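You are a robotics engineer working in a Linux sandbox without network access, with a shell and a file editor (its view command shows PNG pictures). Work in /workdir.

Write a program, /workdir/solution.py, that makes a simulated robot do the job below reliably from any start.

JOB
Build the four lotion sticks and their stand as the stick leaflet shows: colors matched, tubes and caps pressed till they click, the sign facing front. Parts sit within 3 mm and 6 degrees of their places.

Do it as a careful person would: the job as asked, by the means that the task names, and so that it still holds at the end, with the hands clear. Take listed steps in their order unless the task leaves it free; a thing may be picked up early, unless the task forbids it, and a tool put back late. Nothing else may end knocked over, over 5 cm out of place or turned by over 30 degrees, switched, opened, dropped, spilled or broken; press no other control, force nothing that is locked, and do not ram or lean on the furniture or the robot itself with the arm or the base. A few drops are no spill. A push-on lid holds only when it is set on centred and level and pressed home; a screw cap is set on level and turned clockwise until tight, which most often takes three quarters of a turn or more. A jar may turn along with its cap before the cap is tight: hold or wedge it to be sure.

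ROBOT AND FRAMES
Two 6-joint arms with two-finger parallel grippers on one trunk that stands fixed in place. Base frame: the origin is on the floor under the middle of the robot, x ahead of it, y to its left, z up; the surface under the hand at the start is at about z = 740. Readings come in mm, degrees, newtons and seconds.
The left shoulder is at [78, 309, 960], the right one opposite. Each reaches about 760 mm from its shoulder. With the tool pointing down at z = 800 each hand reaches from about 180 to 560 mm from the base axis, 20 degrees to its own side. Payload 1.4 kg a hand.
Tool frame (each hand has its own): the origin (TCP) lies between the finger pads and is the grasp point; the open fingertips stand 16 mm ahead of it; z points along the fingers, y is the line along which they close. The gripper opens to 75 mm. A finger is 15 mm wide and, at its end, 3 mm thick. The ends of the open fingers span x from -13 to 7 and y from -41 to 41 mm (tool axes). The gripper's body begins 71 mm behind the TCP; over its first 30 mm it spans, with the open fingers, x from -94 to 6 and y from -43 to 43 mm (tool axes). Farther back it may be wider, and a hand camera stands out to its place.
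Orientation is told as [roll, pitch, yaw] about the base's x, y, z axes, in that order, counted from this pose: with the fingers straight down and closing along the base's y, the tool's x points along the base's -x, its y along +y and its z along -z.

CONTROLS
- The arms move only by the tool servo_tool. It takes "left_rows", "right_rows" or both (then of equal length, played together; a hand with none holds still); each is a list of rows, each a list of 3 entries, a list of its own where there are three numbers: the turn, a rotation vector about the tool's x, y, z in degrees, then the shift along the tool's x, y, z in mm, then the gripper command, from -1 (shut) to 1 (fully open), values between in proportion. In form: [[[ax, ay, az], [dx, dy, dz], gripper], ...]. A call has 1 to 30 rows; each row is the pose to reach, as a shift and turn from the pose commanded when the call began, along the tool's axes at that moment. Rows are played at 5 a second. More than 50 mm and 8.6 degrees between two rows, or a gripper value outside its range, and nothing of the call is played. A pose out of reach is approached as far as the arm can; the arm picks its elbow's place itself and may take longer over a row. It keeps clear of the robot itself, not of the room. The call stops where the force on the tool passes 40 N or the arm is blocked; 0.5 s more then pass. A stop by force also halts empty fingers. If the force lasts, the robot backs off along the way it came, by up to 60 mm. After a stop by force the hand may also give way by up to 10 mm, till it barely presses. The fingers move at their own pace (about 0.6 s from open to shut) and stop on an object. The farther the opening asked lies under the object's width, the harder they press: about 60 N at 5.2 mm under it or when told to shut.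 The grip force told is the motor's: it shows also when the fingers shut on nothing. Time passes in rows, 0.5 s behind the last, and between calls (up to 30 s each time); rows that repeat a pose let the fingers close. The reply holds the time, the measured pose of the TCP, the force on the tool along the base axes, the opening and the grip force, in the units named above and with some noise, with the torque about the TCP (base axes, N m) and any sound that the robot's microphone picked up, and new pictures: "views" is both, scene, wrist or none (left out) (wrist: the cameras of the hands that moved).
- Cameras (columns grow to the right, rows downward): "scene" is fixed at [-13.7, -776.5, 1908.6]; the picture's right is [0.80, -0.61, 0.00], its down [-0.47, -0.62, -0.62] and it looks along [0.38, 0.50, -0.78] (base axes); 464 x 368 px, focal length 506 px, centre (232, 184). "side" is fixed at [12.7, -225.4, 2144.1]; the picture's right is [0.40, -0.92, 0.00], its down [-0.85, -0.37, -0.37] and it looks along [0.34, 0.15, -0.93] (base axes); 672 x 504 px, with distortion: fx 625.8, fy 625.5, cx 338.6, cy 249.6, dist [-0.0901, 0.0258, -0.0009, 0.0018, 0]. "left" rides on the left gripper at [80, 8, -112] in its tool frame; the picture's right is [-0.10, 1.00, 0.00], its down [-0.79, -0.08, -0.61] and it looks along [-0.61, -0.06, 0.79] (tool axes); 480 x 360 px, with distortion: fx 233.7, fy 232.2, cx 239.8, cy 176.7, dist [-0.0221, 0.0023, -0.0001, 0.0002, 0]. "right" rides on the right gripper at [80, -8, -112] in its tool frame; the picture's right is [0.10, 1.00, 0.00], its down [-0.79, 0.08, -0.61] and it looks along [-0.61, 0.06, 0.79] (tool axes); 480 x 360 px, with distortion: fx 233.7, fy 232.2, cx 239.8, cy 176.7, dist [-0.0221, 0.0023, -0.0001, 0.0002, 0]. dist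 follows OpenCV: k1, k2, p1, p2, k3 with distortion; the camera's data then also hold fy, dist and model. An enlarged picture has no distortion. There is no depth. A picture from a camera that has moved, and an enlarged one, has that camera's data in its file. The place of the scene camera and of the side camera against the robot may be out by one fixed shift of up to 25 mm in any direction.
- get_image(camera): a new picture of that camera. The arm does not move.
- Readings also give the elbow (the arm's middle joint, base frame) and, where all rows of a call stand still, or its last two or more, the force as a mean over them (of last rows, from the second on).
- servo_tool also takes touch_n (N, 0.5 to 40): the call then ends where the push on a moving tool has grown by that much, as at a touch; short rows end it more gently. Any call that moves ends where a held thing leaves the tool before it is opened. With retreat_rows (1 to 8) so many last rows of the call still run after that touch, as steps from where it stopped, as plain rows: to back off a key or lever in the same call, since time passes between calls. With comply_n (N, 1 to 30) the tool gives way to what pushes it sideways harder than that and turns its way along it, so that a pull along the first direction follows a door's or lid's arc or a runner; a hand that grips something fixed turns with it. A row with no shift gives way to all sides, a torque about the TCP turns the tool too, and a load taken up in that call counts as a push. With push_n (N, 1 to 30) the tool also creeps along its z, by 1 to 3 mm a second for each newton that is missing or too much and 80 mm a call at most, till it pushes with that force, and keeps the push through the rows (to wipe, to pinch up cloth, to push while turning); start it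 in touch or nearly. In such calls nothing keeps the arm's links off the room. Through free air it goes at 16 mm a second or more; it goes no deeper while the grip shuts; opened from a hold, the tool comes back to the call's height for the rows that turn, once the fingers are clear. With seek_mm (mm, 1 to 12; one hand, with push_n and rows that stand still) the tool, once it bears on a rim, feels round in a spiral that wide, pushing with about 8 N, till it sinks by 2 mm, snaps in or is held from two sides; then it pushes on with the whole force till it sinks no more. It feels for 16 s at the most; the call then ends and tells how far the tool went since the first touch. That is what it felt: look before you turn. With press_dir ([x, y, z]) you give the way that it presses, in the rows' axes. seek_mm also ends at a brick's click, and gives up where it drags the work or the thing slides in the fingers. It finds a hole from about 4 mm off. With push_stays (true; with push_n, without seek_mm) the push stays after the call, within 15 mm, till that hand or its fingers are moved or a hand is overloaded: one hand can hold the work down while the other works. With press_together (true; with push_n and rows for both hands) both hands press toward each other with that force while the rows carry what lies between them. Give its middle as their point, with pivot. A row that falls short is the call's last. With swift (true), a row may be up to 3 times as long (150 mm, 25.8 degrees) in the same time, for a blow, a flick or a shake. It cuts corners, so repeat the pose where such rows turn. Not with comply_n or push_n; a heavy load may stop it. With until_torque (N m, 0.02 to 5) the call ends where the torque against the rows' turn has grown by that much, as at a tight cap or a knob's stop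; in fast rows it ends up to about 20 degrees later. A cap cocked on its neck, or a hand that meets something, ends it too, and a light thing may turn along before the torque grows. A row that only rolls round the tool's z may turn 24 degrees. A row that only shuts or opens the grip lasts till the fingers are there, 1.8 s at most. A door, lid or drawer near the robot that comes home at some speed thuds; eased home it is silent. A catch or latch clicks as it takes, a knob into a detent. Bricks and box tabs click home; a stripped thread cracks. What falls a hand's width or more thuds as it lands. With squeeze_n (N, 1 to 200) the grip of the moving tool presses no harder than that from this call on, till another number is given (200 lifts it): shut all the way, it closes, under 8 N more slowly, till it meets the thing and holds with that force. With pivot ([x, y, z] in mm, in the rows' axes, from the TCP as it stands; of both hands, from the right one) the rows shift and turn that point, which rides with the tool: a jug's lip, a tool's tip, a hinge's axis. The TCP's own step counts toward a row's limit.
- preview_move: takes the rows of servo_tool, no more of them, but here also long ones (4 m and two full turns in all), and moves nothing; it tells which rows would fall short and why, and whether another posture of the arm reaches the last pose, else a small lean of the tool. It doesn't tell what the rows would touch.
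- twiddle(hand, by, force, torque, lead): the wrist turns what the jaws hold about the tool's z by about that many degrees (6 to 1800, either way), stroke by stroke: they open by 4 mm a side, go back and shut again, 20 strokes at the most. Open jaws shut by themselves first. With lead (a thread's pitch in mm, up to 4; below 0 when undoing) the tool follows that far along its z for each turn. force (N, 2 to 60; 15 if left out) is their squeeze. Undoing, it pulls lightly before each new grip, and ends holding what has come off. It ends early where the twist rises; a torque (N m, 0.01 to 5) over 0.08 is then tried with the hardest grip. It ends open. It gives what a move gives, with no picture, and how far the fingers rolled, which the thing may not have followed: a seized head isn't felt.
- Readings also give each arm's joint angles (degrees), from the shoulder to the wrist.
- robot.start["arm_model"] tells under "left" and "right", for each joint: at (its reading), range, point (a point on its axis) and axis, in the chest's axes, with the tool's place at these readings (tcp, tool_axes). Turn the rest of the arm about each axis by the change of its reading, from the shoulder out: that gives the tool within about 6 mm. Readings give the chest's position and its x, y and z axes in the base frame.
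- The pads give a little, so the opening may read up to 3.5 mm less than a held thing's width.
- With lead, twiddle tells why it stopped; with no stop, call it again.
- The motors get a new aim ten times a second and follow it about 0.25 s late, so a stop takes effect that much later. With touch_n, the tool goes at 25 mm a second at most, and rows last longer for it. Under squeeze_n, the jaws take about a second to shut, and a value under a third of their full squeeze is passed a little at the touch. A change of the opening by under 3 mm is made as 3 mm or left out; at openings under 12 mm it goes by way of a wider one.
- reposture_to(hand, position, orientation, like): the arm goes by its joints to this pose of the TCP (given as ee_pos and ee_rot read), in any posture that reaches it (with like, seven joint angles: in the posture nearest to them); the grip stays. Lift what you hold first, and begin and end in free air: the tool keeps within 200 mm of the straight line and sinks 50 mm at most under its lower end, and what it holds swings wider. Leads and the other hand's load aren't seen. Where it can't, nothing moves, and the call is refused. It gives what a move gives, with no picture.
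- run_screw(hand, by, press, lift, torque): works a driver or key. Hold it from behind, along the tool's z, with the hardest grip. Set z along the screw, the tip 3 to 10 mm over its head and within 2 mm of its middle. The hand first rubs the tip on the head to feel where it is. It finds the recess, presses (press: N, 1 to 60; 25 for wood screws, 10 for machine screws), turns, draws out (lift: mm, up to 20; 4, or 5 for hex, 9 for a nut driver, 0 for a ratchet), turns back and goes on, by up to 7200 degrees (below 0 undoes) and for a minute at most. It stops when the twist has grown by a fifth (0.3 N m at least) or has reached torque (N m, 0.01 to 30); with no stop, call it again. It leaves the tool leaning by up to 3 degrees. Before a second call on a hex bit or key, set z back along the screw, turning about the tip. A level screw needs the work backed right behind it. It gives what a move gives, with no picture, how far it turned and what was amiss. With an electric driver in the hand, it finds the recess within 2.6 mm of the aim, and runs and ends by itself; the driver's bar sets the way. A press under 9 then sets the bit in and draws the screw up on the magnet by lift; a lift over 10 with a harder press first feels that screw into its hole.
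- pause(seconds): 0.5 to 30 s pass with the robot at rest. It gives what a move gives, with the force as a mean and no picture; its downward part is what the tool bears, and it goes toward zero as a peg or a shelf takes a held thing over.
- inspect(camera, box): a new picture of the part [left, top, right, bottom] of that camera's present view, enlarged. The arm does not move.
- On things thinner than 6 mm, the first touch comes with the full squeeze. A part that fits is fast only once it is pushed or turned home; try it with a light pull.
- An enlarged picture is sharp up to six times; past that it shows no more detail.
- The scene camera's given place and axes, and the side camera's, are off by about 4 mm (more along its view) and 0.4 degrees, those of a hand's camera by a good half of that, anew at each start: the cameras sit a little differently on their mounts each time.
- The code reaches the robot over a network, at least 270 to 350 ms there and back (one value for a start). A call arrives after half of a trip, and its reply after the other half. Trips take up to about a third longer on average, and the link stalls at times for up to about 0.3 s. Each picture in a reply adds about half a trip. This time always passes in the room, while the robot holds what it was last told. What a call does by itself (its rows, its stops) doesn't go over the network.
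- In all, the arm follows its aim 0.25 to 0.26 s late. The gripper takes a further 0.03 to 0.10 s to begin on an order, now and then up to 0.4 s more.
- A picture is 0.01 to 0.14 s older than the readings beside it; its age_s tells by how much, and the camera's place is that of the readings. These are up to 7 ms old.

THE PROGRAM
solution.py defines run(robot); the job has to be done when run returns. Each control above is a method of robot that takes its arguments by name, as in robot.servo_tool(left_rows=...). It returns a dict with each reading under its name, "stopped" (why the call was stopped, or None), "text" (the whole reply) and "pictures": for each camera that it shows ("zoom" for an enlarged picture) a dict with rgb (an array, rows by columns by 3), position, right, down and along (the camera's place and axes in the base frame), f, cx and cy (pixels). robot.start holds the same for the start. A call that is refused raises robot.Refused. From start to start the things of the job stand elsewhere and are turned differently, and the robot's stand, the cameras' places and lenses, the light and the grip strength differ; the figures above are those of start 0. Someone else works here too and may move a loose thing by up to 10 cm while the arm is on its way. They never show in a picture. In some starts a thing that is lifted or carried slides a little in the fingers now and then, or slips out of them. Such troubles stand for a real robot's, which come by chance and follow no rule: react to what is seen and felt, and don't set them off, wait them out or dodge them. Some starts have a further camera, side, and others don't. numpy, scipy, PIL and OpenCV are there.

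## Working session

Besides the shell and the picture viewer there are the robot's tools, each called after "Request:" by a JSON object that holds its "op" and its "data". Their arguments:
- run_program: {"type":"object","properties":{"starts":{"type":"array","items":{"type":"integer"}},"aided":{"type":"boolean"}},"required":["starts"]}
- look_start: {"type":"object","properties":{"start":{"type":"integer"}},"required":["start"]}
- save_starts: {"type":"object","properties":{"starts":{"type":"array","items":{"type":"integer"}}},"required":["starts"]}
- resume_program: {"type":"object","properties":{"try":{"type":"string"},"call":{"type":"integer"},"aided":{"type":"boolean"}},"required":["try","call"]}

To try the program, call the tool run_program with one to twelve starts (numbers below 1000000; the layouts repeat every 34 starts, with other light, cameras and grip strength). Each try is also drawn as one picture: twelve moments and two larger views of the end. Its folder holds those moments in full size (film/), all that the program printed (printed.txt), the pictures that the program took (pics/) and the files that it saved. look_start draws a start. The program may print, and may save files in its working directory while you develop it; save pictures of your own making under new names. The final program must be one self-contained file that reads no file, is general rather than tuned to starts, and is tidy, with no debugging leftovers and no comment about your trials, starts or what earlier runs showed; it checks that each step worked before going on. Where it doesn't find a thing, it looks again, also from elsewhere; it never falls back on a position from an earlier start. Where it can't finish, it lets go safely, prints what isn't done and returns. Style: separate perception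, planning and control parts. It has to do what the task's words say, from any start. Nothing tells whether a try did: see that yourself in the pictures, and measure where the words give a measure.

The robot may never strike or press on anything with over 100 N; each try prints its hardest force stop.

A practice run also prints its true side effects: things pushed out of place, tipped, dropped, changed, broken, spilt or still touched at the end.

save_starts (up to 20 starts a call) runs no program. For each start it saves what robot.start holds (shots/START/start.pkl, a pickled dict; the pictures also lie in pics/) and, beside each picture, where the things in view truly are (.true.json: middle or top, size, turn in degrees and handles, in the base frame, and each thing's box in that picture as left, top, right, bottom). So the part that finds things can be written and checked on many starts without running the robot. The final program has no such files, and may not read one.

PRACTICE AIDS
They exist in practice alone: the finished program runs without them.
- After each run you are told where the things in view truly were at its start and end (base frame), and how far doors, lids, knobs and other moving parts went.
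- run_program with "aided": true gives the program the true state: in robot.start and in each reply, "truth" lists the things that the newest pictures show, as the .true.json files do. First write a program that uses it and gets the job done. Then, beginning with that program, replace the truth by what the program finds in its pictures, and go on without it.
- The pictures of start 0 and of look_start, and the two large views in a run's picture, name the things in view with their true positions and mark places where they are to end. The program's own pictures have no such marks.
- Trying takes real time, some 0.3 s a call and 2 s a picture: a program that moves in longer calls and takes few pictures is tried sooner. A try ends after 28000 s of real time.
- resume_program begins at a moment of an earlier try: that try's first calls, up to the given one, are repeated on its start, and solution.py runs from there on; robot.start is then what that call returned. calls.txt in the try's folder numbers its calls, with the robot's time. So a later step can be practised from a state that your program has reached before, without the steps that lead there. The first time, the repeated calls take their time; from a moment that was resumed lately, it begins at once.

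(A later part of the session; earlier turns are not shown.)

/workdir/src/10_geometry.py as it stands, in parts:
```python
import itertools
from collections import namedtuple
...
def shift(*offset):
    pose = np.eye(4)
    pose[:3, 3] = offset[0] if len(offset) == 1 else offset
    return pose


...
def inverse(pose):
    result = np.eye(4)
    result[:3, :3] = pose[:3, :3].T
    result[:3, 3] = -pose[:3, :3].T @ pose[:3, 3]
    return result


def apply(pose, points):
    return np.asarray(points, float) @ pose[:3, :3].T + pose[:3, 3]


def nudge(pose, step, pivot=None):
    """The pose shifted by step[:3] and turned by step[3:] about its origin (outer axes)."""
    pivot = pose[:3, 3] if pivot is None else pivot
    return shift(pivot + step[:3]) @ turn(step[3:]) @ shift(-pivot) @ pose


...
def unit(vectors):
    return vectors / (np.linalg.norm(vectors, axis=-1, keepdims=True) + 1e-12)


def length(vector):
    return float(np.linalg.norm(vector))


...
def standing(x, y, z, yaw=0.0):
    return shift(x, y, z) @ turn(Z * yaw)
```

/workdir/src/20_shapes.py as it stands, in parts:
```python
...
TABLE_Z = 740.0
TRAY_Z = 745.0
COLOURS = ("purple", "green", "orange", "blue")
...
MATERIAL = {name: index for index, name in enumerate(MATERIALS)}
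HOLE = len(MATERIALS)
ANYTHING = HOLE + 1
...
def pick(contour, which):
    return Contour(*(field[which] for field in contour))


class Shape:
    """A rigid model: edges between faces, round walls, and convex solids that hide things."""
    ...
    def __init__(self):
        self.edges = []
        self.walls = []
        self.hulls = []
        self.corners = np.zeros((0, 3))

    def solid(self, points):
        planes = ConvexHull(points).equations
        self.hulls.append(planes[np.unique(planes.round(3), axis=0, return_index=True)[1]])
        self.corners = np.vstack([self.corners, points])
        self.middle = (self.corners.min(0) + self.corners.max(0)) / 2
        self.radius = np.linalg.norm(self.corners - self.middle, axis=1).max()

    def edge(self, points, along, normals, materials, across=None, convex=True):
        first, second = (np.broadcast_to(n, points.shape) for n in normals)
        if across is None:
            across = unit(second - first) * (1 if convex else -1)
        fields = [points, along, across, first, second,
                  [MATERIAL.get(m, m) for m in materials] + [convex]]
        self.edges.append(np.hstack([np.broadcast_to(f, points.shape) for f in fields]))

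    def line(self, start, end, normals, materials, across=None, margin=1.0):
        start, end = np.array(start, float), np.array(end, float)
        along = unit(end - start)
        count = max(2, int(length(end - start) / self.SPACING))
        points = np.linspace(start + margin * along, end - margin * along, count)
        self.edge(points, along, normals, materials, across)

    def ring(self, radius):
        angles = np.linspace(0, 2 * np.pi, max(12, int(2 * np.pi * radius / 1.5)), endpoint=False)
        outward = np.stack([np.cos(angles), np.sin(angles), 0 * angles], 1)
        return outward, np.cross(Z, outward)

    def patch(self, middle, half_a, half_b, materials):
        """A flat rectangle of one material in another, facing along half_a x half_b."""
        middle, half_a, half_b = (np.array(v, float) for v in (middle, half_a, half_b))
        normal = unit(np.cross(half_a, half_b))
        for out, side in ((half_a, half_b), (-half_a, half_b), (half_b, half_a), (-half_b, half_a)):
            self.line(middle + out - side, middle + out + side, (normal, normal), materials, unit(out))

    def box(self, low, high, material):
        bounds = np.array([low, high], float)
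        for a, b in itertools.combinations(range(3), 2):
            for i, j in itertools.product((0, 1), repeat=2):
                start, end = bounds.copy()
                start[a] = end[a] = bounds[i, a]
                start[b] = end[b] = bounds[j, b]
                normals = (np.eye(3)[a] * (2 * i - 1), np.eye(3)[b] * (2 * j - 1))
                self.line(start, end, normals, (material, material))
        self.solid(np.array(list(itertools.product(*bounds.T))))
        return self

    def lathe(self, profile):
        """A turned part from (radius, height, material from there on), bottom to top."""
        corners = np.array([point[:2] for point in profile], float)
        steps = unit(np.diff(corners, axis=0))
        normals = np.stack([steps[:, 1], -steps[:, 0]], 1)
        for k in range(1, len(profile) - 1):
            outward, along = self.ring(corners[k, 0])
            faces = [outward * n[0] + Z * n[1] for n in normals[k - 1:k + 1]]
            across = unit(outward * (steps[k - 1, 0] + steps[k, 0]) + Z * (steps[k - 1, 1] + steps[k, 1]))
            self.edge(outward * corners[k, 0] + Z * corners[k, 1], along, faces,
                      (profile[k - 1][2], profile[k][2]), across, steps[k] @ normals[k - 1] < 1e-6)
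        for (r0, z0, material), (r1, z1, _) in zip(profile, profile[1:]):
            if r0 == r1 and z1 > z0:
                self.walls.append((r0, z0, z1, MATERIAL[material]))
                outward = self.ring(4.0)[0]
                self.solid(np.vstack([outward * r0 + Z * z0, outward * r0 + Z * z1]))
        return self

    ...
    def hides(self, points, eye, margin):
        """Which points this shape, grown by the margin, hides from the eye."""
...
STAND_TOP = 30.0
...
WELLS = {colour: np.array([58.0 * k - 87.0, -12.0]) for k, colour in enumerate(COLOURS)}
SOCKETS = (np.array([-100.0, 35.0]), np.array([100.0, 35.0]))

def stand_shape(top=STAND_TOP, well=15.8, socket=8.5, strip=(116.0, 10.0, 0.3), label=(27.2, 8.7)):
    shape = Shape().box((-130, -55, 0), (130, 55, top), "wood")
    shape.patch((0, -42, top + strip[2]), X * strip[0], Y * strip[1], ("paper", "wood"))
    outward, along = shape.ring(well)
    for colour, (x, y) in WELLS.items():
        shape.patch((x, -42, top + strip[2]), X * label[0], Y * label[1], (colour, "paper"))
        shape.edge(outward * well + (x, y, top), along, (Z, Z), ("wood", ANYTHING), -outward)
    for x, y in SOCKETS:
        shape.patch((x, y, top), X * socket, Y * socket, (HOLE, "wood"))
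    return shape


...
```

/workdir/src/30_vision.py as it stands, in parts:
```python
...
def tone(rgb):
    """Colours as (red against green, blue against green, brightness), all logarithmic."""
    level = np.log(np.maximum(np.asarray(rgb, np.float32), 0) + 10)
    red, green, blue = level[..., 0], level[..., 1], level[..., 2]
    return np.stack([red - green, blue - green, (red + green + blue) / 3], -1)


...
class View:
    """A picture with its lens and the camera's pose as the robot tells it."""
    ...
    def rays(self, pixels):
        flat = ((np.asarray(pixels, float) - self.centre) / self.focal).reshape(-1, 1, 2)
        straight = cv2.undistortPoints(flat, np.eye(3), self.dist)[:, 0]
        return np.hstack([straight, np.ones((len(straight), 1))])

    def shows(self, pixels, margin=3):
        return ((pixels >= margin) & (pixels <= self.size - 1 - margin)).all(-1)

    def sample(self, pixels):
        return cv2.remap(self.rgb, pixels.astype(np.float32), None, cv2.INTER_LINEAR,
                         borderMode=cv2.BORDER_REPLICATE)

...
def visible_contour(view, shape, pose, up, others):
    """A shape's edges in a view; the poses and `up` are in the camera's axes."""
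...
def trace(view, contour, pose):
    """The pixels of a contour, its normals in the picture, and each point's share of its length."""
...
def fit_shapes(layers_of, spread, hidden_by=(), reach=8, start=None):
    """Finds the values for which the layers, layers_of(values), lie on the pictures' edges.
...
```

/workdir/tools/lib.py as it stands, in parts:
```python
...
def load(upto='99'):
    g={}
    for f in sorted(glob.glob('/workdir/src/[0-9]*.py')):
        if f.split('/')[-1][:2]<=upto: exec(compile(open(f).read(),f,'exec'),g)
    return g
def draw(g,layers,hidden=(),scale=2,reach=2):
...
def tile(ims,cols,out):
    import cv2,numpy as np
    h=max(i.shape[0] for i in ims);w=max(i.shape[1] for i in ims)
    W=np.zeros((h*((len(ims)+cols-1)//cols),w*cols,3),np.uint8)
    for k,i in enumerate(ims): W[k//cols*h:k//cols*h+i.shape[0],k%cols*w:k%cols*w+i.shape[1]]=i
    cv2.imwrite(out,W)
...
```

View /tmp/m.png

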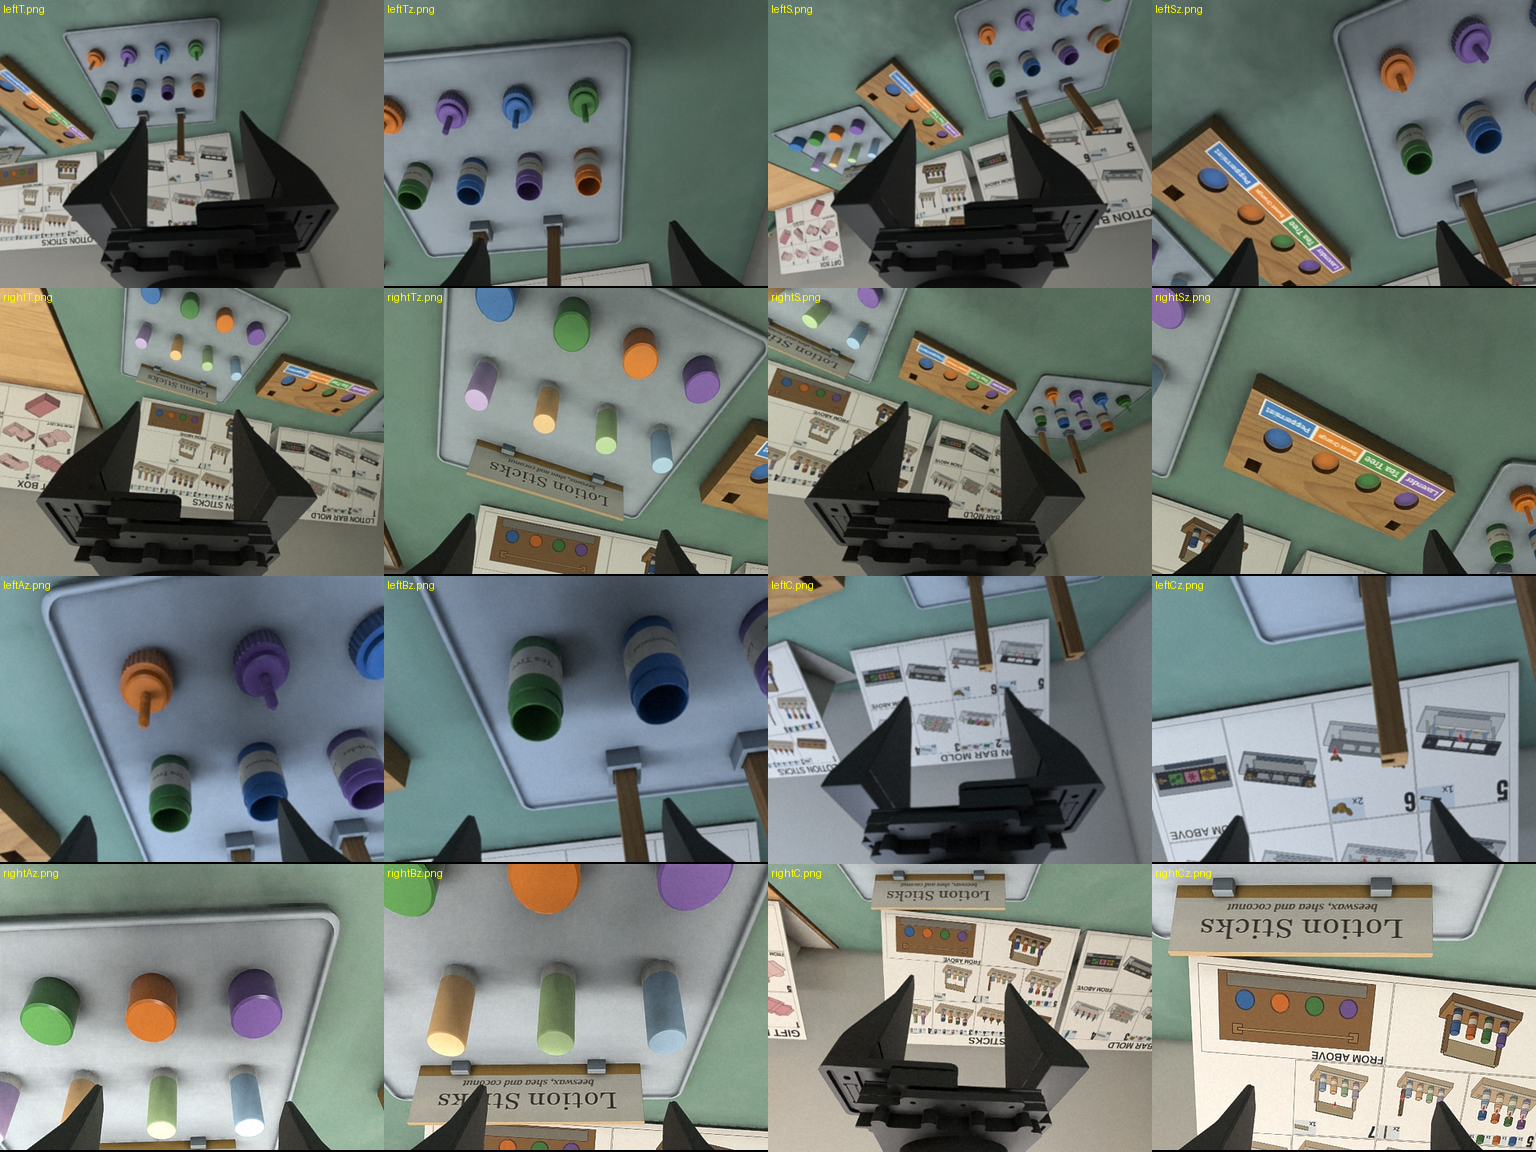

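```bash
cd /workdir && python3 - <<'E'
import pickle,numpy as np
np.set_printoptions(precision=5,suppress=True)
for f in('leftT','leftTz'):
    p=pickle.load(open(f'runs/006_start1/{f}.pkl','rb'))['pic'];print({k:(v if k!='rgb' else v.shape) for k,v in p.items()})
E
python3 - <<'E'
import re
s=open('/workdir/src/20_shapes.py').read()
s=s.replace('''        self.corners = np.zeros((0, 3))

    def solid(self, points):
        planes = ConvexHull(points).equations
        self.hulls.append(planes[np.unique(planes.round(3), axis=0, return_index=True)[1]])
        self.corners = np.vstack([self.corners, points])
        self.middle = (self.corners.min(0) + self.corners.max(0)) / 2
        self.radius = np.linalg.norm(self.corners - self.middle, axis=1).max()
''','''        self.skin = np.zeros((0, 3))

    def solid(self, points):
        points = np.array(points, float)
        hull = ConvexHull(points)
        self.hulls.append(hull.equations[np.unique(hull.equations.round(3), axis=0, return_index=True)[1]])
        skin = np.vstack([points, self.skin] + [np.linspace(a, b, int(length(a - b) / 6) + 2)
                                                for face in hull.simplices
                                                for a, b in itertools.combinations(points[face], 2)])
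        self.skin = skin[np.unique(np.round(skin / 5), axis=0, return_index=True)[1]]
        self.middle = (skin.min(0) + skin.max(0)) / 2
        self.radius = np.linalg.norm(skin - self.middle, axis=1).max()
        return self

    def block(self, low, high):
        return self.solid(list(itertools.product(*zip(low, high))))
''')
i=s.index("    def box(self");j=s.index("    def lathe")
s=s[:i]+'''    def box(self, low, high, material):
        bounds = np.array([low, high], float)
        for a, b in itertools.combinations(range(3), 2):
            for i, j in itertools.product((0, 1), repeat=2):
                start, end = bounds.copy()
                start[a] = end[a] = bounds[i, a]
                start[b] = end[b] = bounds[j, b]
                normals = (np.eye(3)[a] * (2 * i - 1), np.eye(3)[b] * (2 * j - 1))
                self.line(start, end, normals, (material, material))
        return self.block(low, high)

'''+s[j:]
i=s.index("def stand_shape");
s=s[:i]+'''def stand_shape(top=STAND_TOP, well=15.8, socket=8.5, strip=0.3, label=27.2):
    shape = Shape().box((-130, -55, 0), (130, 55, top), "wood")
    outward, along = shape.ring(well)
    for colour, (x, y) in WELLS.items():
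        shape.edge(outward * well + (x, y, top), along, (Z, Z), ("wood", ANYTHING), -outward)
        for side in (-1, 1):
            end = np.array([x + side * label, -42, top + strip])
            shape.line(end - 8.5 * Y, end + 8.5 * Y, (Z, Z), (colour, ANYTHING), side * X)
    for x, y in SOCKETS:
        shape.patch((x, y, top), X * socket, Y * socket, (HOLE, "wood"))
    return shape


def tray_shape(a=145.0, b=137.0, h=9.0):
    shape = Shape().block((-a, -b, 0), (a, b, TRAY_Z - TABLE_Z))
    for out, side in ((X * a, Y * b), (-X * a, Y * b), (Y * b, X * a), (-Y * b, X * a)):
        middle = out + Z * h * 0.7
        shape.line(middle - side, middle + side, (Z, Z), ("grey", "mat"), unit(out), 15)
        shape.block(out - side, out + side - 7 * unit(out) + Z * h)
    return shape


def dial_shape(c, r=15.0, h=16.0, rb=11.6, hb=22.0, ch=1.0, rs=2.75, hs=51.0, top=55.0):
    return Shape().lathe([(0, 0, c), (r, 0, c), (r, h, c), (rb, h, c), (rb, hb - ch, c), (rb - ch, hb, c),
                          (rs, hb, c), (rs, hs, c), (1.0, top, c), (0, top, c)])


def tube_shape(c, r=15.0, z1=9.5, z2=31.5, hn=41.5, rn=13.3, ri=12.4, h=52.0):
    return Shape().lathe([(0, 0, HOLE), (ri, 0, c), (r, 0, c), (r, z1, "paper"), (r, z2, c), (r, hn, c),
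                          (rn, hn, c), (rn, h, c), (ri, h, HOLE), (0, h, HOLE)])


def refill_shape(c, r=11.5, z1=9.0, h=58.0):
    c = "pale " + c
    return Shape().lathe([(0, 0, "grey"), (r, 0, "grey"), (r, z1, c), (r, h, c), (0, h, c)])


def cap_shape(c, r=16.0, ch=1.4, ri=14.0, h=30.0):
    return Shape().lathe([(0, 0, HOLE), (ri, 0, c), (r, 0, c), (r, h - ch, c), (r - ch, h, c), (0, h, c)])


def post_shape(a=8.0, h=150.0, slot=2.6, floor=95.0, back=0.0):
    """The slot opens towards +x."""
    shape = Shape().box((-a, -a, 0), (a, a, h), "wood")
    shape.patch((a, 0, (h + floor) / 2), Y * slot, Z * (h - floor) / 2, (HOLE, "wood"))
    shape.patch(((a + back) / 2, 0, h), X * (a - back) / 2, Y * slot, (HOLE, "wood"))
    return shape


def sign_shape(a=99.0, t=2.0, h=60.0, strip=10.0):
    """The text faces -y."""
    shape = Shape().box((-a, -t, 0), (a, t, h), "wood")
    shape.line((-a, -t, strip), (a, -t, strip), (-Y, -Y), ("wood", "paper"), Z)
    for side in (-1, 1):
        shape.line((side * a, -t, strip), (side * a, -t, h), (-Y, -Y), ("paper", ANYTHING), side * X)
    return shape


# Sections of a finger: place along the tool's z, extent along x, thickness.
FINGER = ((16, -6, 5, 3), (0, -14, 6, 5), (-15, -28, 6, 8.5), (-30, -48, 6, 14), (-48, -88, 6, 22), (-66, -88, 6, 26))


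@functools.lru_cache(None)
def hand_shape(opening):
    shape = Shape().block((-90, -48, -100), (-4, 48, -58)).block((-80, -35, -230), (-10, 35, -100))
    for side in (-1, 1):
        for sections in zip(FINGER, FINGER[1:]):
            shape.solid([(x, side * (opening / 2 + y), z) for z, back, front, thick in sections
                         for x in (back, front) for y in (0, thick)])
    return shape
'''
open('/workdir/src/20_shapes.py','w').write(s)
s=open('/workdir/src/10_geometry.py').read()
s=s.replace("import itertools","import functools\nimport itertools")
open('/workdir/src/10_geometry.py','w').write(s)
E
cat > src/32_search.py <<'E'


def edge_map(view, material, direction, slack):
    """Where an edge that leaves the material in one of 16 directions lies within `slack` pixels."""
    key = (material, direction, slack)
    if key not in view.maps:
        if "slopes" not in view.maps:
            scale = 4 * (view.rgb.mean(2, keepdims=True) + 30)
            across, down = (cv2.Sobel(view.rgb, -1, *order) / scale for order in ((1, 0), (0, 1)))
            view.maps["slopes"] = [(a * b).sum(2) for a, b in ((across, across), (across, down), (down, down))]
        xx, xy, yy = view.maps["slopes"]
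        c, s = np.float32([np.cos(direction * np.pi / 8), np.sin(direction * np.pi / 8)])
        squared = np.maximum(0, c * c * xx + 2 * c * s * xy + s * s * yy - 4 * (s * s * xx - 2 * c * s * xy + c * c * yy))
        inside = np.roll(view.map(material), (round(2.5 * s), round(2.5 * c)), (0, 1))
        edges = squared / (squared + 0.08 ** 2) * np.minimum(1, 2 * inside)
        view.maps[key] = cv2.blur(cv2.dilate(edges, np.ones((slack + 1,) * 2, np.uint8)), (slack + 1,) * 2)
    return view.maps[key]


def slide(view, shape, pose, up, hidden_by, span):
    """The shift in the picture, up to `span` pixels, that best lays a shape on edges, and its score."""
    contour = visible_contour(view, shape, pose, up, hidden_by)
    if len(contour.points) < 12:
        return np.zeros(2), 0.0
    contour = pick(contour, slice(None, None, 1 + len(contour.points) // 150))
    pixels, normals, share = trace(view, contour, pose)
    slack = int(np.clip(2 * round(np.ptp(pixels, axis=0).max() / 80), 2, 8))
    count = int(np.clip(span / slack, 1, 12))
    shifts = np.array(list(itertools.product(np.linspace(-span, span, 2 * count + 1), repeat=2)))
    places = np.clip(np.round(pixels[:, None] + shifts), 0, view.size - 1).astype(int)
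    directions = np.round(np.arctan2(normals[:, 1], normals[:, 0]) * 8 / np.pi).astype(int) % 16
    scores = sum(weight * edge_map(view, material, direction, slack)[place[:, 1], place[:, 0]]
                 for weight, material, direction, place in zip(share, contour.inner, directions, places))
    return shifts[scores.argmax()], scores.max() / (share.sum() + 3)


def search(view, camera, shape, material, rests, allowed, hidden_by):
    """Guesses (score, pose), best first, for a shape that rests in one of the poses `rests`.

    Each patch of its main material is tried with each way of resting; `allowed` tells which places count.
    """
    back, eye, up = inverse(camera), camera[:3, 3], camera[2, :3]

    def placed(rest, pixel):
        middle, ray = apply(rest, shape.middle), camera[:3, :3] @ view.rays(pixel)[0]
        return shift(eye + ray * (middle[2] - eye[2]) / min(ray[2], -0.05) - middle) @ rest

    mask = cv2.morphologyEx(np.uint8(view.map(material) > 0.25), cv2.MORPH_OPEN, np.ones((2, 2), np.uint8))
    _, _, stats, centres = cv2.connectedComponentsWithStats(mask)
    patches = []
    for (_, _, width, height, area), centre in zip(stats[1:], centres[1:]):
        middle = apply(placed(rests[0], centre), shape.middle)
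        size = shape.radius * view.focal[0] / max(apply(back, middle)[2], 30)
        if area > max(10, 0.03 * size ** 2) and allowed(middle, shape.radius):
            patches.append((area, centre, size, max(width, height)))
    guesses = []
    for _, centre, size, extent in sorted(patches, key=lambda patch: -patch[0])[:8]:
        for rest in rests:
            offset, score = slide(view, shape, back @ placed(rest, centre), up, hidden_by, max(0.6 * size, 0.4 * extent))
            guesses.append((score, rest, centre + offset, size))
    results = []
    for _, rest, pixel, size in sorted(guesses, key=lambda guess: -guess[0])[:12]:
        offset, score = slide(view, shape, back @ placed(rest, pixel), up, hidden_by, max(3, 0.12 * size))
        pose = placed(rest, pixel + offset)
        if allowed(apply(pose, shape.middle), 0):
            results.append((score, pose))
    return sorted(results, key=lambda result: -result[0])
E
cat >> tools/lib.py <<'E'
def toolpose(g,st,h):
    T=g['shift'](st[h+'_ee_pos']);T[:3,:3]=g['Rotation'].from_euler('xyz',st[h+'_ee_rot'],degrees=True).as_matrix()@g['DOWN'][:3,:3];return T
def truth(g,k):
    import numpy as np
    seen={}
    for f in glob.glob(f'/workdir/shots/{k%34}/pics/*.true.json'):
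        for t in json.load(open(f))['things']: seen[(t['name'],tuple(t['centre']))]=t
    o={}
    for (n,c),t in sorted(seen.items(),key=lambda a:-a[0][1][1]):
        n=n.replace('twist ','').replace('balm ','').replace('counter ','').replace('wooden ','').replace('slotted ','')
        if n=='post': n='post 1' if 'post 0' in o else 'post 0'
        o[n]=g['standing'](c[0],c[1],t['foot_top_z'][0],t['yaw'])
    def mix(a,b,w): T=o[a].copy();T[:3,3]=o[a][:3,3]*(1-w)+o[b][:3,3]*w;return T
    o['blue tube']=mix('green tube','purple tube',.5);o['orange tube']=mix('green tube','purple tube',1.5)
    o['orange cap']=mix('purple cap','green cap',.5);o['blue cap']=mix('purple cap','green cap',1.5)
    return o
E
cat > /tmp/t5.py <<'E'
import sys;sys.path.insert(0,'/workdir/tools')
from lib import *
g=load();globals().update(g)
np.set_printoptions(precision=2,suppress=True,linewidth=200)
SH={'stand':(stand_shape(),'wood'),'sign':(sign_shape(),'wood'),'post':(post_shape(),'wood'),'tray':(tray_shape(),'grey')}
for c in COLOURS:
    SH[c+' dial']=(dial_shape(c),c);SH[c+' tube']=(tube_shape(c),c);SH[c+' cap']=(cap_shape(c),c);SH[c+' refill']=(refill_shape(c),'pale '+c)
def gain(k,h):
    v=View(pickle.load(open(f'runs/006_start{k}/{h}S.pkl','rb'))['pic'])
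    P=np.array([(x,y,740) for x in range(180,450,10) for y in range(-300,300,10)],float);px=v.pixels(apply(inverse(v.pose),P))
    px=px[v.shows(px)&(px[:,1]<140)]
    return np.median(v.sample(px[None])[0],0)
ims=[]
for k in(1,2,5,6):
  tr=truth(g,k)
  for h in('left','right'):
    m=gain(k,h);G=np.array([95,122,108])/m;print(k,h,'mat',m)
    for nm,names in((h+'Sz',['stand']),(h+'Tz',['tray']+[n for n in SH if n.split()[-1] in(('dial','tube','post') if h=='left' else('cap','refill','sign'))])):
        d=pickle.load(open(f'runs/006_start{k}/{nm}.pkl','rb'));v=View(d['pic'],G)
        hid=[(hand_shape(75),inverse(v.pose)@toolpose(g,d['st'],h))];L=[];out=[];t0=time.time()
        for n in names:
            S,mat=SH[n];z=740 if n in('stand','tray') else 745
            yaws={'stand':range(0,360,6),'sign':range(0,360,6),'tray':range(0,180,5),'post':range(0,90,15)}.get(n,[0])
            R=search(v,v.pose,S,MATERIAL[mat],[standing(0,0,z,y) for y in yaws],lambda p,m:140-m<p[0]<700+m and abs(p[1])<620+m,hid)
            fits=[]
            for sc,T in R[:3]:
                lay=lambda x:[Layer(v,S,inverse(nudge(v.pose,x[:6]))@nudge(T,np.r_[x[6:8],0,0,0,x[8]]),v.pose[2,:3])]
                f=fit_shapes(lay,[5,5,12,2.5,2.5,.1,15,15,4],hid);fits.append((f.support[0],sc,f.seen[0],lay(f.values)[0],T))
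            fits.sort(key=lambda f:-f[0])
            if fits:
                b=fits[0];L.append(b[3]);e=[f[0] for f in fits if length(f[4][:3,3]-b[4][:3,3])>25]
                out.append(f"{n[:3]}{n.split()[-1][0]} {b[0]:.2f}/{max(e+[0]):.2f} d{length(b[4][:2,3]-tr[n][:2,3]) if n in tr else 0:.0f}")
        print('  ',nm,f'{time.time()-t0:.1f}s',' | '.join(out))
        ims.append(draw(g,L,hid,scale=1))
tile(ims,4,'/tmp/m.png')
E
python3 /tmp/t5.py
```

```text
{'position': array([ 278.8,  279. , 1116.7]), 'right': array([0.0995, 0.9947, 0.0273]), 'down': array([ 0.5794, -0.0802,  0.8112]), 'along': array([ 0.809 , -0.0648, -0.5843]), 'f': 233.7, 'cx': 239.8, 'cy': 176.7, 'fy': 232.2, 'dist': array([-0.0221,  0.0023, -0.0001,  0.0002,  0.    ]), 'model': 'radial', 'age_s': 0.037, 'rgb': (360, 480, 3)}
{'position': array([ 278.8,  279. , 1116.7]), 'right': array([0.0994, 0.9947, 0.0273]), 'down': array([ 0.5793, -0.0801,  0.8112]), 'along': array([ 0.809 , -0.0648, -0.5842]), 'f': 454.5, 'cx': 239.7, 'cy': 351.8, 'age_s': 0.024, 'rgb': (358, 480, 3)}
1 left mat [ 99.05 119.3  111.84]
   leftSz 1.6s stas 0.74/0.00 d28
   leftTz 1.1s trat 0.17/0.15 d0 | posp 0.88/0.51 d0 | purd 0.53/0.30 d24 | purt 0.32/0.21 d17 | gred 0.77/0.48 d13 | gret 0.57/0.28 d29 | orad 0.64/0.37 d30 | orat 0.41/0.18 d14 | blud 0.76/0.46 d18 | blut 0.59/0.26 d25
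1 right mat [70.15 89.11 80.77]
   rightSz 1.4s stas 0.88/0.00 d15
   rightTz 2.7s trat 0.42/0.01 d0 | sigs 0.62/0.49 d19 | purc 0.66/0.60 d9 | purr 0.87/0.28 d13 | grec 0.79/0.31 d9 | grer 0.88/0.22 d12 | orac 0.70/0.25 d8 | orar 0.88/0.30 d12 | bluc 0.89/0.00 d11 | blur 0.93/0.00 d10
2 left mat [101.3  132.86 135.18]
   leftSz 0.8s stas 0.81/0.00 d10
   leftTz 1.5s trat 1.00/0.00 d0 | posp 0.90/0.00 d0 | purd 0.51/0.34 d6 | purt 0.37/0.21 d14 | gred 0.75/0.42 d16 | gret 0.54/0.27 d8 | orad 0.64/0.57 d3 | orat 0.55/0.20 d19 | blud 0.75/0.43 d11 | blut 0.61/0.27 d10
2 right mat [ 97.45 125.73 126.95]
   rightSz 1.3s stas 0.78/0.00 d37
   rightTz 2.9s trat 0.06/0.04 d0 | sigs 0.63/0.00 d24 | purc 0.59/0.00 d12 | purr 0.54/0.39 d25 | grec 0.78/0.13 d18 | grer 0.86/0.33 d11 | orac 0.69/0.42 d14 | orar 0.81/0.31 d17 | bluc 0.83/0.00 d25 | blur 0.57/0.00 d7
5 left mat [ 90.98 112.85 102.54]
   leftSz 0.8s stas 0.80/0.00 d23
   leftTz 1.6s trat 0.75/0.73 d0 | posp 0.97/0.97 d0 | purd 0.63/0.35 d16 | purt 0.37/0.23 d12 | gred 0.78/0.56 d5 | gret 0.55/0.26 d21 | orad 0.74/0.42 d20 | orat 0.47/0.28 d8 | blud 0.82/0.55 d10 | blut 0.57/0.26 d15
5 right mat [ 87.53 109.15  92.52]
   rightSz 1.2s stas 0.83/0.00 d24
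   rightTz 3.1s trat 0.52/0.37 d0 | sigs 0.64/0.44 d26 | purc 0.66/0.00 d6 | purr 0.84/0.38 d25 | grec 0.76/0.09 d15 | grer 0.87/0.53 d16 | orac 0.74/0.22 d10 | orar 0.79/0.34 d20 | bluc 0.85/0.36 d20 | blur 0.34/0.20 d223
6 left mat [ 99.09 115.51 103.81]
   leftSz 1.2s stas 0.86/0.00 d28
   leftTz 1.3s trat 0.08/0.00 d0 | purd 0.64/0.37 d20 | purt 0.36/0.23 d27 | gred 0.75/0.51 d27 | gret 0.57/0.26 d25 | orad 0.67/0.37 d20 | orat 0.43/0.27 d31 | blud 0.80/0.53 d22 | blut 0.56/0.27 d24
6 right mat [105.82 126.53 109.9 ]
   rightSz 1.1s stas 0.88/0.00 d22
   rightTz 2.7s sigs 0.45/0.00 d326 | purc 0.53/0.00 d17 | purr 0.82/0.53 d17 | grec 0.76/0.00 d16 | grer 0.86/0.32 d20 | orac 0.67/0.27 d15 | orar 0.71/0.30 d17 | bluc 0.89/0.41 d16 | blur 0.88/0.19 d21
```

View /tmp/m.png

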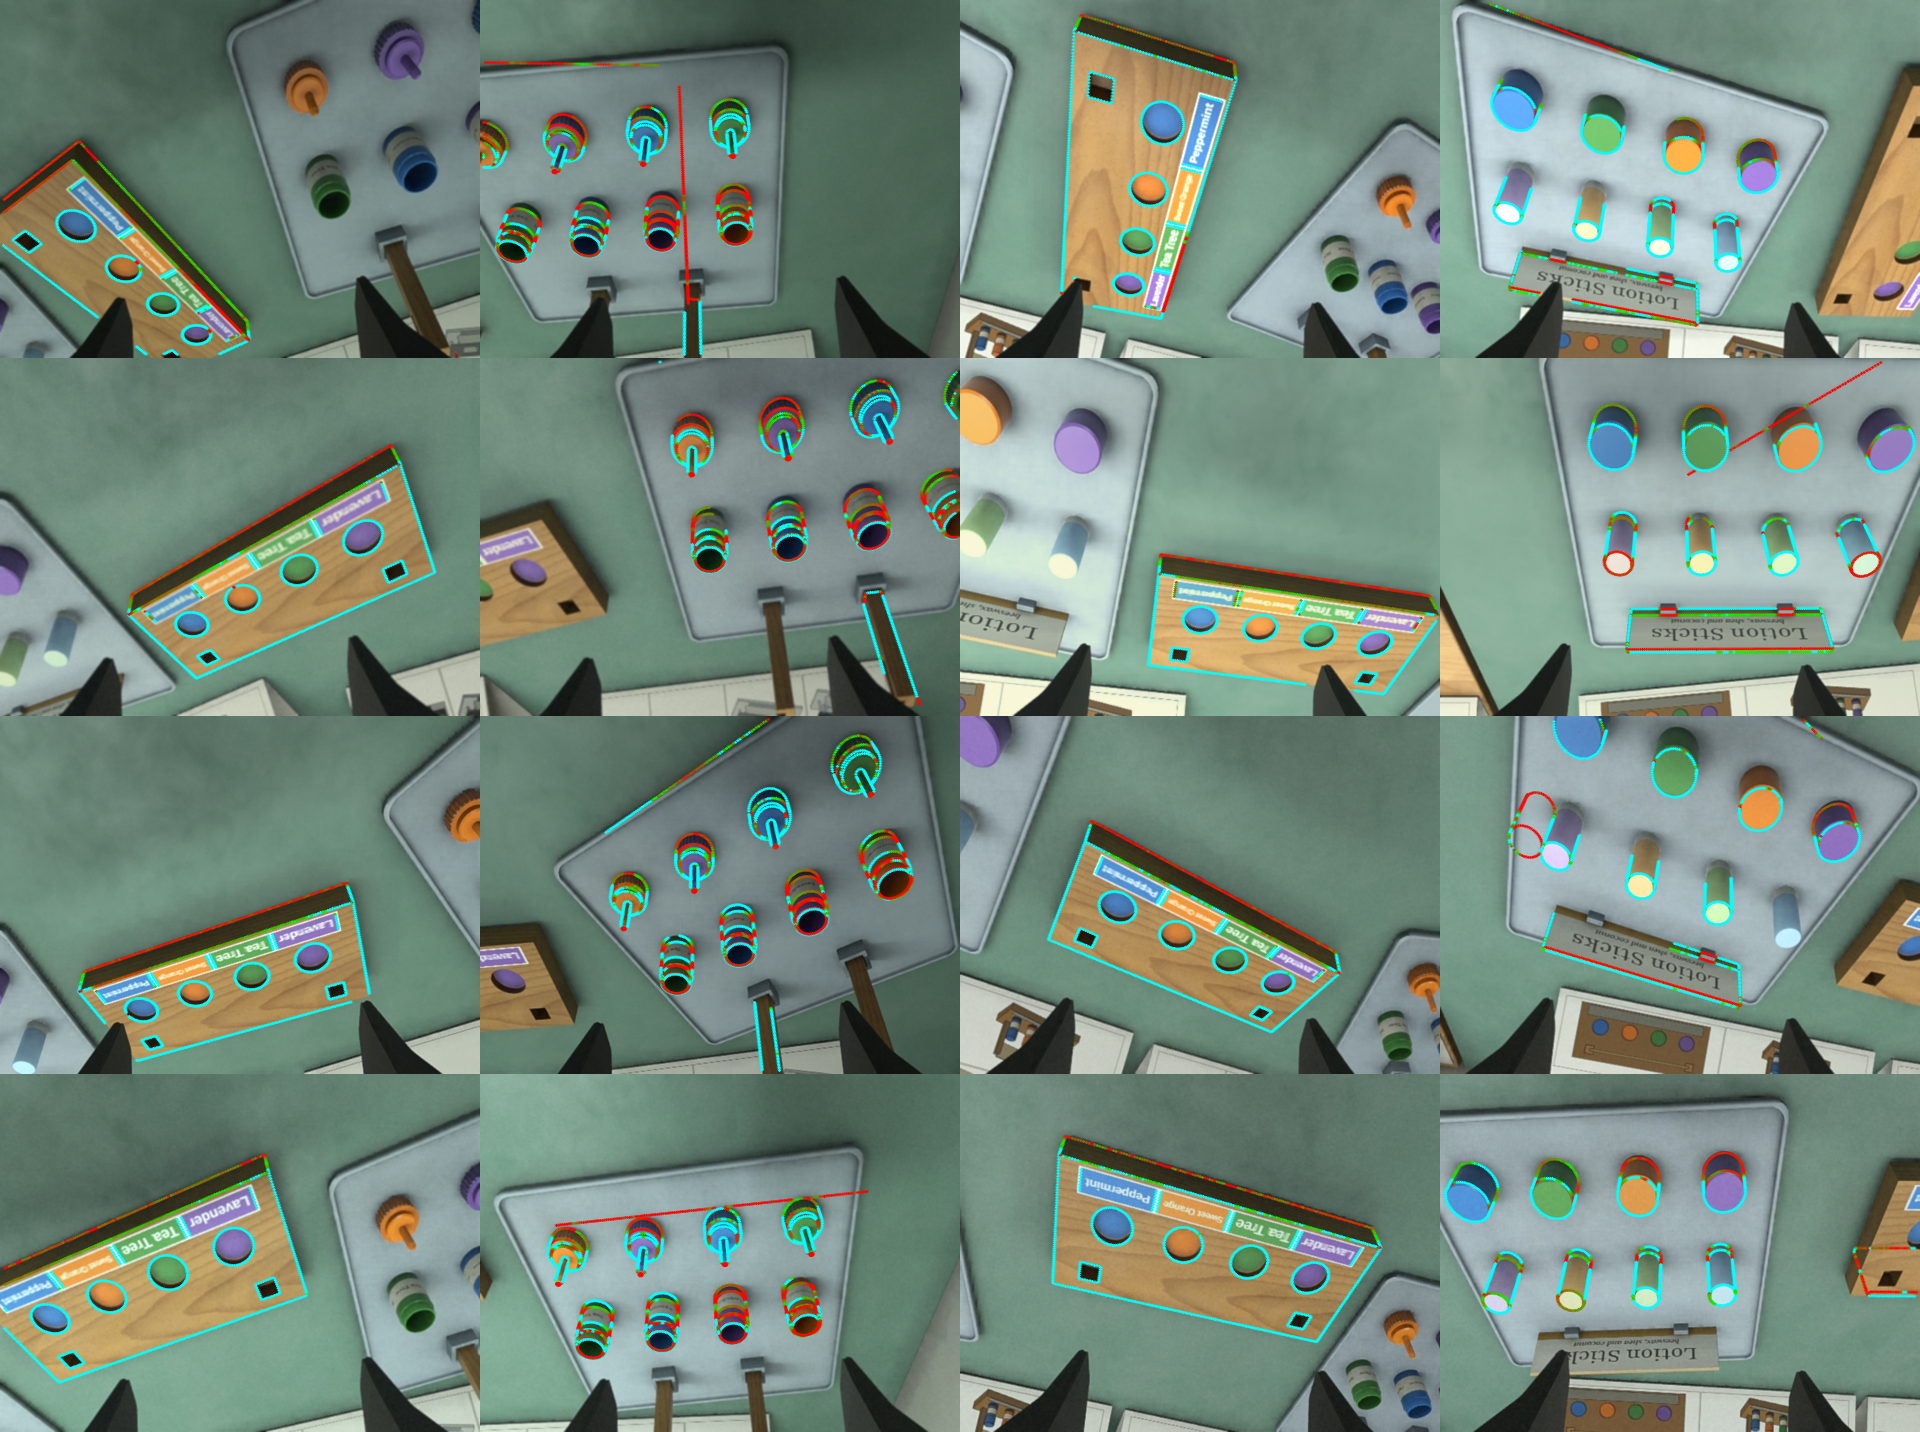

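```bash
cd /workdir && cat > /tmp/t6.py <<'E'
import sys;sys.path.insert(0,'/workdir/tools')
from lib import *
g=load();globals().update(g)
np.set_printoptions(precision=2,suppress=True,linewidth=200)
import collections
SH={'stand':(stand_shape(),'wood'),'sign':(sign_shape(),'wood')}
for c in COLOURS:
    SH[c+' dial']=(dial_shape(c),c);SH[c+' tube']=(tube_shape(c),c);SH[c+' cap']=(cap_shape(c),c);SH[c+' refill']=(refill_shape(c),'pale '+c)
def gain(k,h):
    v=View(pickle.load(open(f'runs/006_start{k}/{h}S.pkl','rb'))['pic'])
    P=np.array([(x,y,740) for x in range(180,450,10) for y in range(-300,300,10)],float);px=v.pixels(apply(inverse(v.pose),P))
    px=px[v.shows(px)&(px[:,1]<140)]
    return np.median(v.sample(px[None])[0],0)
D=collections.defaultdict(list);OBS=[]
for k in(1,2,5,6):
  tr=truth(g,k)
  for h in('left','right'):
    m=gain(k,h);G=np.array([95,122,108])/m;G/=G.prod()**(1/3)
    for nm in('Sz','Tz','Az','Bz'):
        names=['stand'] if nm=='Sz' else [n for n in SH if n.split()[-1] in(('dial','tube') if h=='left' else('cap','refill'))]
        d=pickle.load(open(f'runs/006_start{k}/{h}{nm}.pkl','rb'));v=View(d['pic'],G)
        hid=[(hand_shape(75),inverse(v.pose)@toolpose(g,d['st'],h))]
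        for n in names:
            S,mat=SH[n];z=740 if n=='stand' else 745
            R=search(v,v.pose,S,MATERIAL[mat],[standing(0,0,z,y) for y in (range(0,360,6) if n=='stand' else [0])],lambda p,m:length(p[:2]-tr[n][:2,3])<35+m,hid)
            if not R: continue
            T=R[0][1]
            lay=lambda x:[Layer(v,S,inverse(nudge(v.pose,x[:6]))@nudge(T,np.r_[x[6:8],0,0,0,x[8]]),v.pose[2,:3])]
            f=fit_shapes(lay,[5,5,12,2.5,2.5,.1,15,15,4],hid,reach=12);l=lay(f.values)[0]
            if f.support[0]<.35 or not v.shows(v.pixels(apply(l.pose,S.skin))).all(): continue
            OBS.append((n,k,h,nm,G,l.pose,f.support[0]))
            def add(mat,P):
                P=apply(l.pose,P);px=v.pixels(P);b=inverse(hid[0][1]);ok=v.shows(px)&~hid[0][0].hides(apply(b,P),b[:3,3],3)
                if ok.any(): D[mat].append(np.median(v.sample(px[ok][None])[0],0))
            eye=inverse(l.pose)[:3,3];a0=np.arctan2(eye[1],eye[0])
            for r,lo,hi,mi in S.walls:
                if hi-lo>8 and r>5:
                    for a in(-.8,0,.8): add(list(MATERIALS)[mi],[(r*np.cos(a0+a),r*np.sin(a0+a),lo+(hi-lo)*t) for t in(.3,.5,.7)])
            if 'cap' in n or 'refill' in n: add(mat,[(x,0,S.skin[:,2].max()) for x in(-4,0,4)])
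            if 'dial' in n: add(mat,[(7*np.cos(a0+a),7*np.sin(a0+a),22) for a in(-1,0,1)])
            if n=='stand':
                for x in(-110,-50,0,50,110):
                    add('wood',[(x,y,30) for y in(10,15,20)]);add('wood',[(x,55*np.sign(eye[1]),z) for z in(12,15,18)]);add('mat',[(x,y,0) for y in(-75,-80,-85)])
                add('wood',[(130*np.sign(eye[0]),0,z) for z in(12,15,18)])
            else: add('tray',[(28*np.cos(a0+a),28*np.sin(a0+a),0) for a in(-.3,0,.3)])
pickle.dump((dict(D),OBS),open('/tmp/col.pkl','wb'))
for mat,a in sorted(D.items()):
    a=np.array(a);t=tone(a);o=np.argsort(t[:,2]);print(mat,len(a))
    for part in np.array_split(o,4): print('    ',np.median(a[part],0).round().astype(int),np.median(t[part],0),'sd',(1.48*np.median(abs(t[part]-np.median(t[part],0)),0))[:2],'L',t[part,2].min().round(2),t[part,2].max().round(2))
E
python3 /tmp/t6.py
```

```text
blue 120
     [21 37 53] [-0.38  0.29  3.82] sd [0.09 0.06] L 3.53 3.96
     [31 51 72] [-0.38  0.32  4.06] sd [0.1  0.04] L 3.98 4.13
     [38 61 87] [-0.41  0.31  4.23] sd [0.14 0.08] L 4.15 4.32
     [ 50  82 121] [-0.48  0.36  4.48] sd [0.13 0.05] L 4.32 5.07
green 124
     [26 42 29] [-0.38 -0.3   3.73] sd [0.08 0.09] L 3.4 3.92
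     [37 60 40] [-0.4  -0.31  4.  ] sd [0.1 0.1] L 3.92 4.08
     [46 75 48] [-0.43 -0.35  4.17] sd [0.11 0.14] L 4.09 4.25
     [59 95 65] [-0.46 -0.47  4.38] sd [0.1  0.14] L 4.26 4.97
grey 89
     [65 71 68] [-0.07 -0.03  4.36] sd [0.01 0.01] L 4.18 4.45
     [80 86 82] [-0.06 -0.02  4.53] sd [0.01 0.01] L 4.46 4.57
     [88 95 93] [-0.07 -0.02  4.62] sd [0.01 0.01] L 4.57 4.7
     [110 119 116] [-0.07 -0.02  4.83] sd [0.01 0.01] L 4.74 5.0
mat 25
     [ 86 110  98] [-0.22 -0.11  4.68] sd [0.01 0.  ] L 4.53 4.69
     [ 91 114 102] [-0.22 -0.11  4.72] sd [0.02 0.01] L 4.71 4.77
     [ 98 125 111] [-0.23 -0.11  4.79] sd [0.01 0.01] L 4.79 4.86
     [121 153 136] [-0.22 -0.11  4.98] sd [0.01 0.01] L 4.86 5.03
orange 106
     [59 38 18] [ 0.36 -0.46  3.84] sd [0.05 0.16] L 3.52 3.96
     [73 50 30] [ 0.34 -0.38  4.07] sd [0.06 0.17] L 3.97 4.16
     [89 62 37] [ 0.32 -0.39  4.22] sd [0.06 0.21] L 4.16 4.36
     [140  85  52] [ 0.42 -0.63  4.53] sd [0.09 0.25] L 4.37 5.09
pale blue 4
     [ 73  95 106] [-0.23  0.1   4.61] sd [0. 0.] L 4.61 4.61
     [ 83 109 121] [-0.24  0.1   4.73] sd [0. 0.] L 4.73 4.73
     [ 89 115 130] [-0.23  0.11  4.79] sd [0. 0.] L 4.79 4.79
     [161 199 219] [-0.2   0.09  5.31] sd [0. 0.] L 5.31 5.31
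pale green 40
     [79 98 69] [-0.19 -0.29  4.51] sd [0.01 0.01] L 4.34 4.61
     [ 93 115  84] [-0.2  -0.29  4.67] sd [0. 0.] L 4.62 4.75
     [115 144 103] [-0.2  -0.29  4.87] sd [0.01 0.02] L 4.78 5.04
     [189 225 170] [-0.17 -0.28  5.32] sd [0.02 0.02] L 5.07 5.55
pale orange 42
     [94 80 54] [ 0.14 -0.33  4.43] sd [0.01 0.01] L 4.28 4.57
     [122 104  73] [ 0.15 -0.32  4.68] sd [0.01 0.  ] L 4.58 4.72
     [150 131  90] [ 0.15 -0.33  4.88] sd [0.02 0.02] L 4.74 4.95
     [221 192 136] [ 0.13 -0.31  5.24] sd [0.05 0.04] L 5.02 5.52
pale purple 28
     [77 74 92] [0.04 0.19 4.51] sd [0.01 0.03] L 4.36 4.64
     [ 99  94 117] [0.04 0.21 4.73] sd [0.   0.01] L 4.67 4.78
     [122 117 143] [0.05 0.19 4.93] sd [0.01 0.02] L 4.82 5.01
     [203 188 229] [0.06 0.16 5.38] sd [0.01 0.04] L 5.16 5.54
paper 87
     [65 68 61] [-0.04 -0.1   4.31] sd [0.02 0.02] L 4.19 4.4
     [80 85 77] [-0.07 -0.09  4.51] sd [0.02 0.01] L 4.42 4.57
     [94 99 90] [-0.05 -0.09  4.65] sd [0.02 0.01] L 4.57 4.74
     [114 123 113] [-0.07 -0.09  4.84] sd [0.02 0.01] L 4.75 5.03
purple 121
     [35 31 50] [0.08 0.35 3.88] sd [0.04 0.06] L 3.52 3.97
     [44 41 61] [0.05 0.35 4.06] sd [0.07 0.1 ] L 3.99 4.17
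     [56 52 79] [0.07 0.35 4.27] sd [0.07 0.07] L 4.17 4.4
     [ 88  74 126] [0.16 0.45 4.65] sd [0.07 0.08] L 4.4 5.17
tray 108
     [83 92 93] [-0.1   0.01  4.59] sd [0.02 0.01] L 4.29 4.78
     [111 125 127] [-0.1   0.01  4.87] sd [0.01 0.01] L 4.79 4.95
     [133 148 151] [-0.1   0.01  5.03] sd [0.02 0.02] L 4.97 5.1
     [157 176 178] [-0.09  0.01  5.19] sd [0.01 0.01] L 5.1 5.42
wood 53
     [51 46 28] [ 0.09 -0.39  3.92] sd [0.03 0.03] L 3.64 4.0
     [66 61 39] [ 0.08 -0.38  4.16] sd [0.04 0.03] L 4.02 4.75
     [153 122  78] [ 0.21 -0.4   4.82] sd [0.   0.03] L 4.76 4.91
     [185 149  97] [ 0.2  -0.41  5.  ] sd [0.01 0.03] L 4.91 5.09
```

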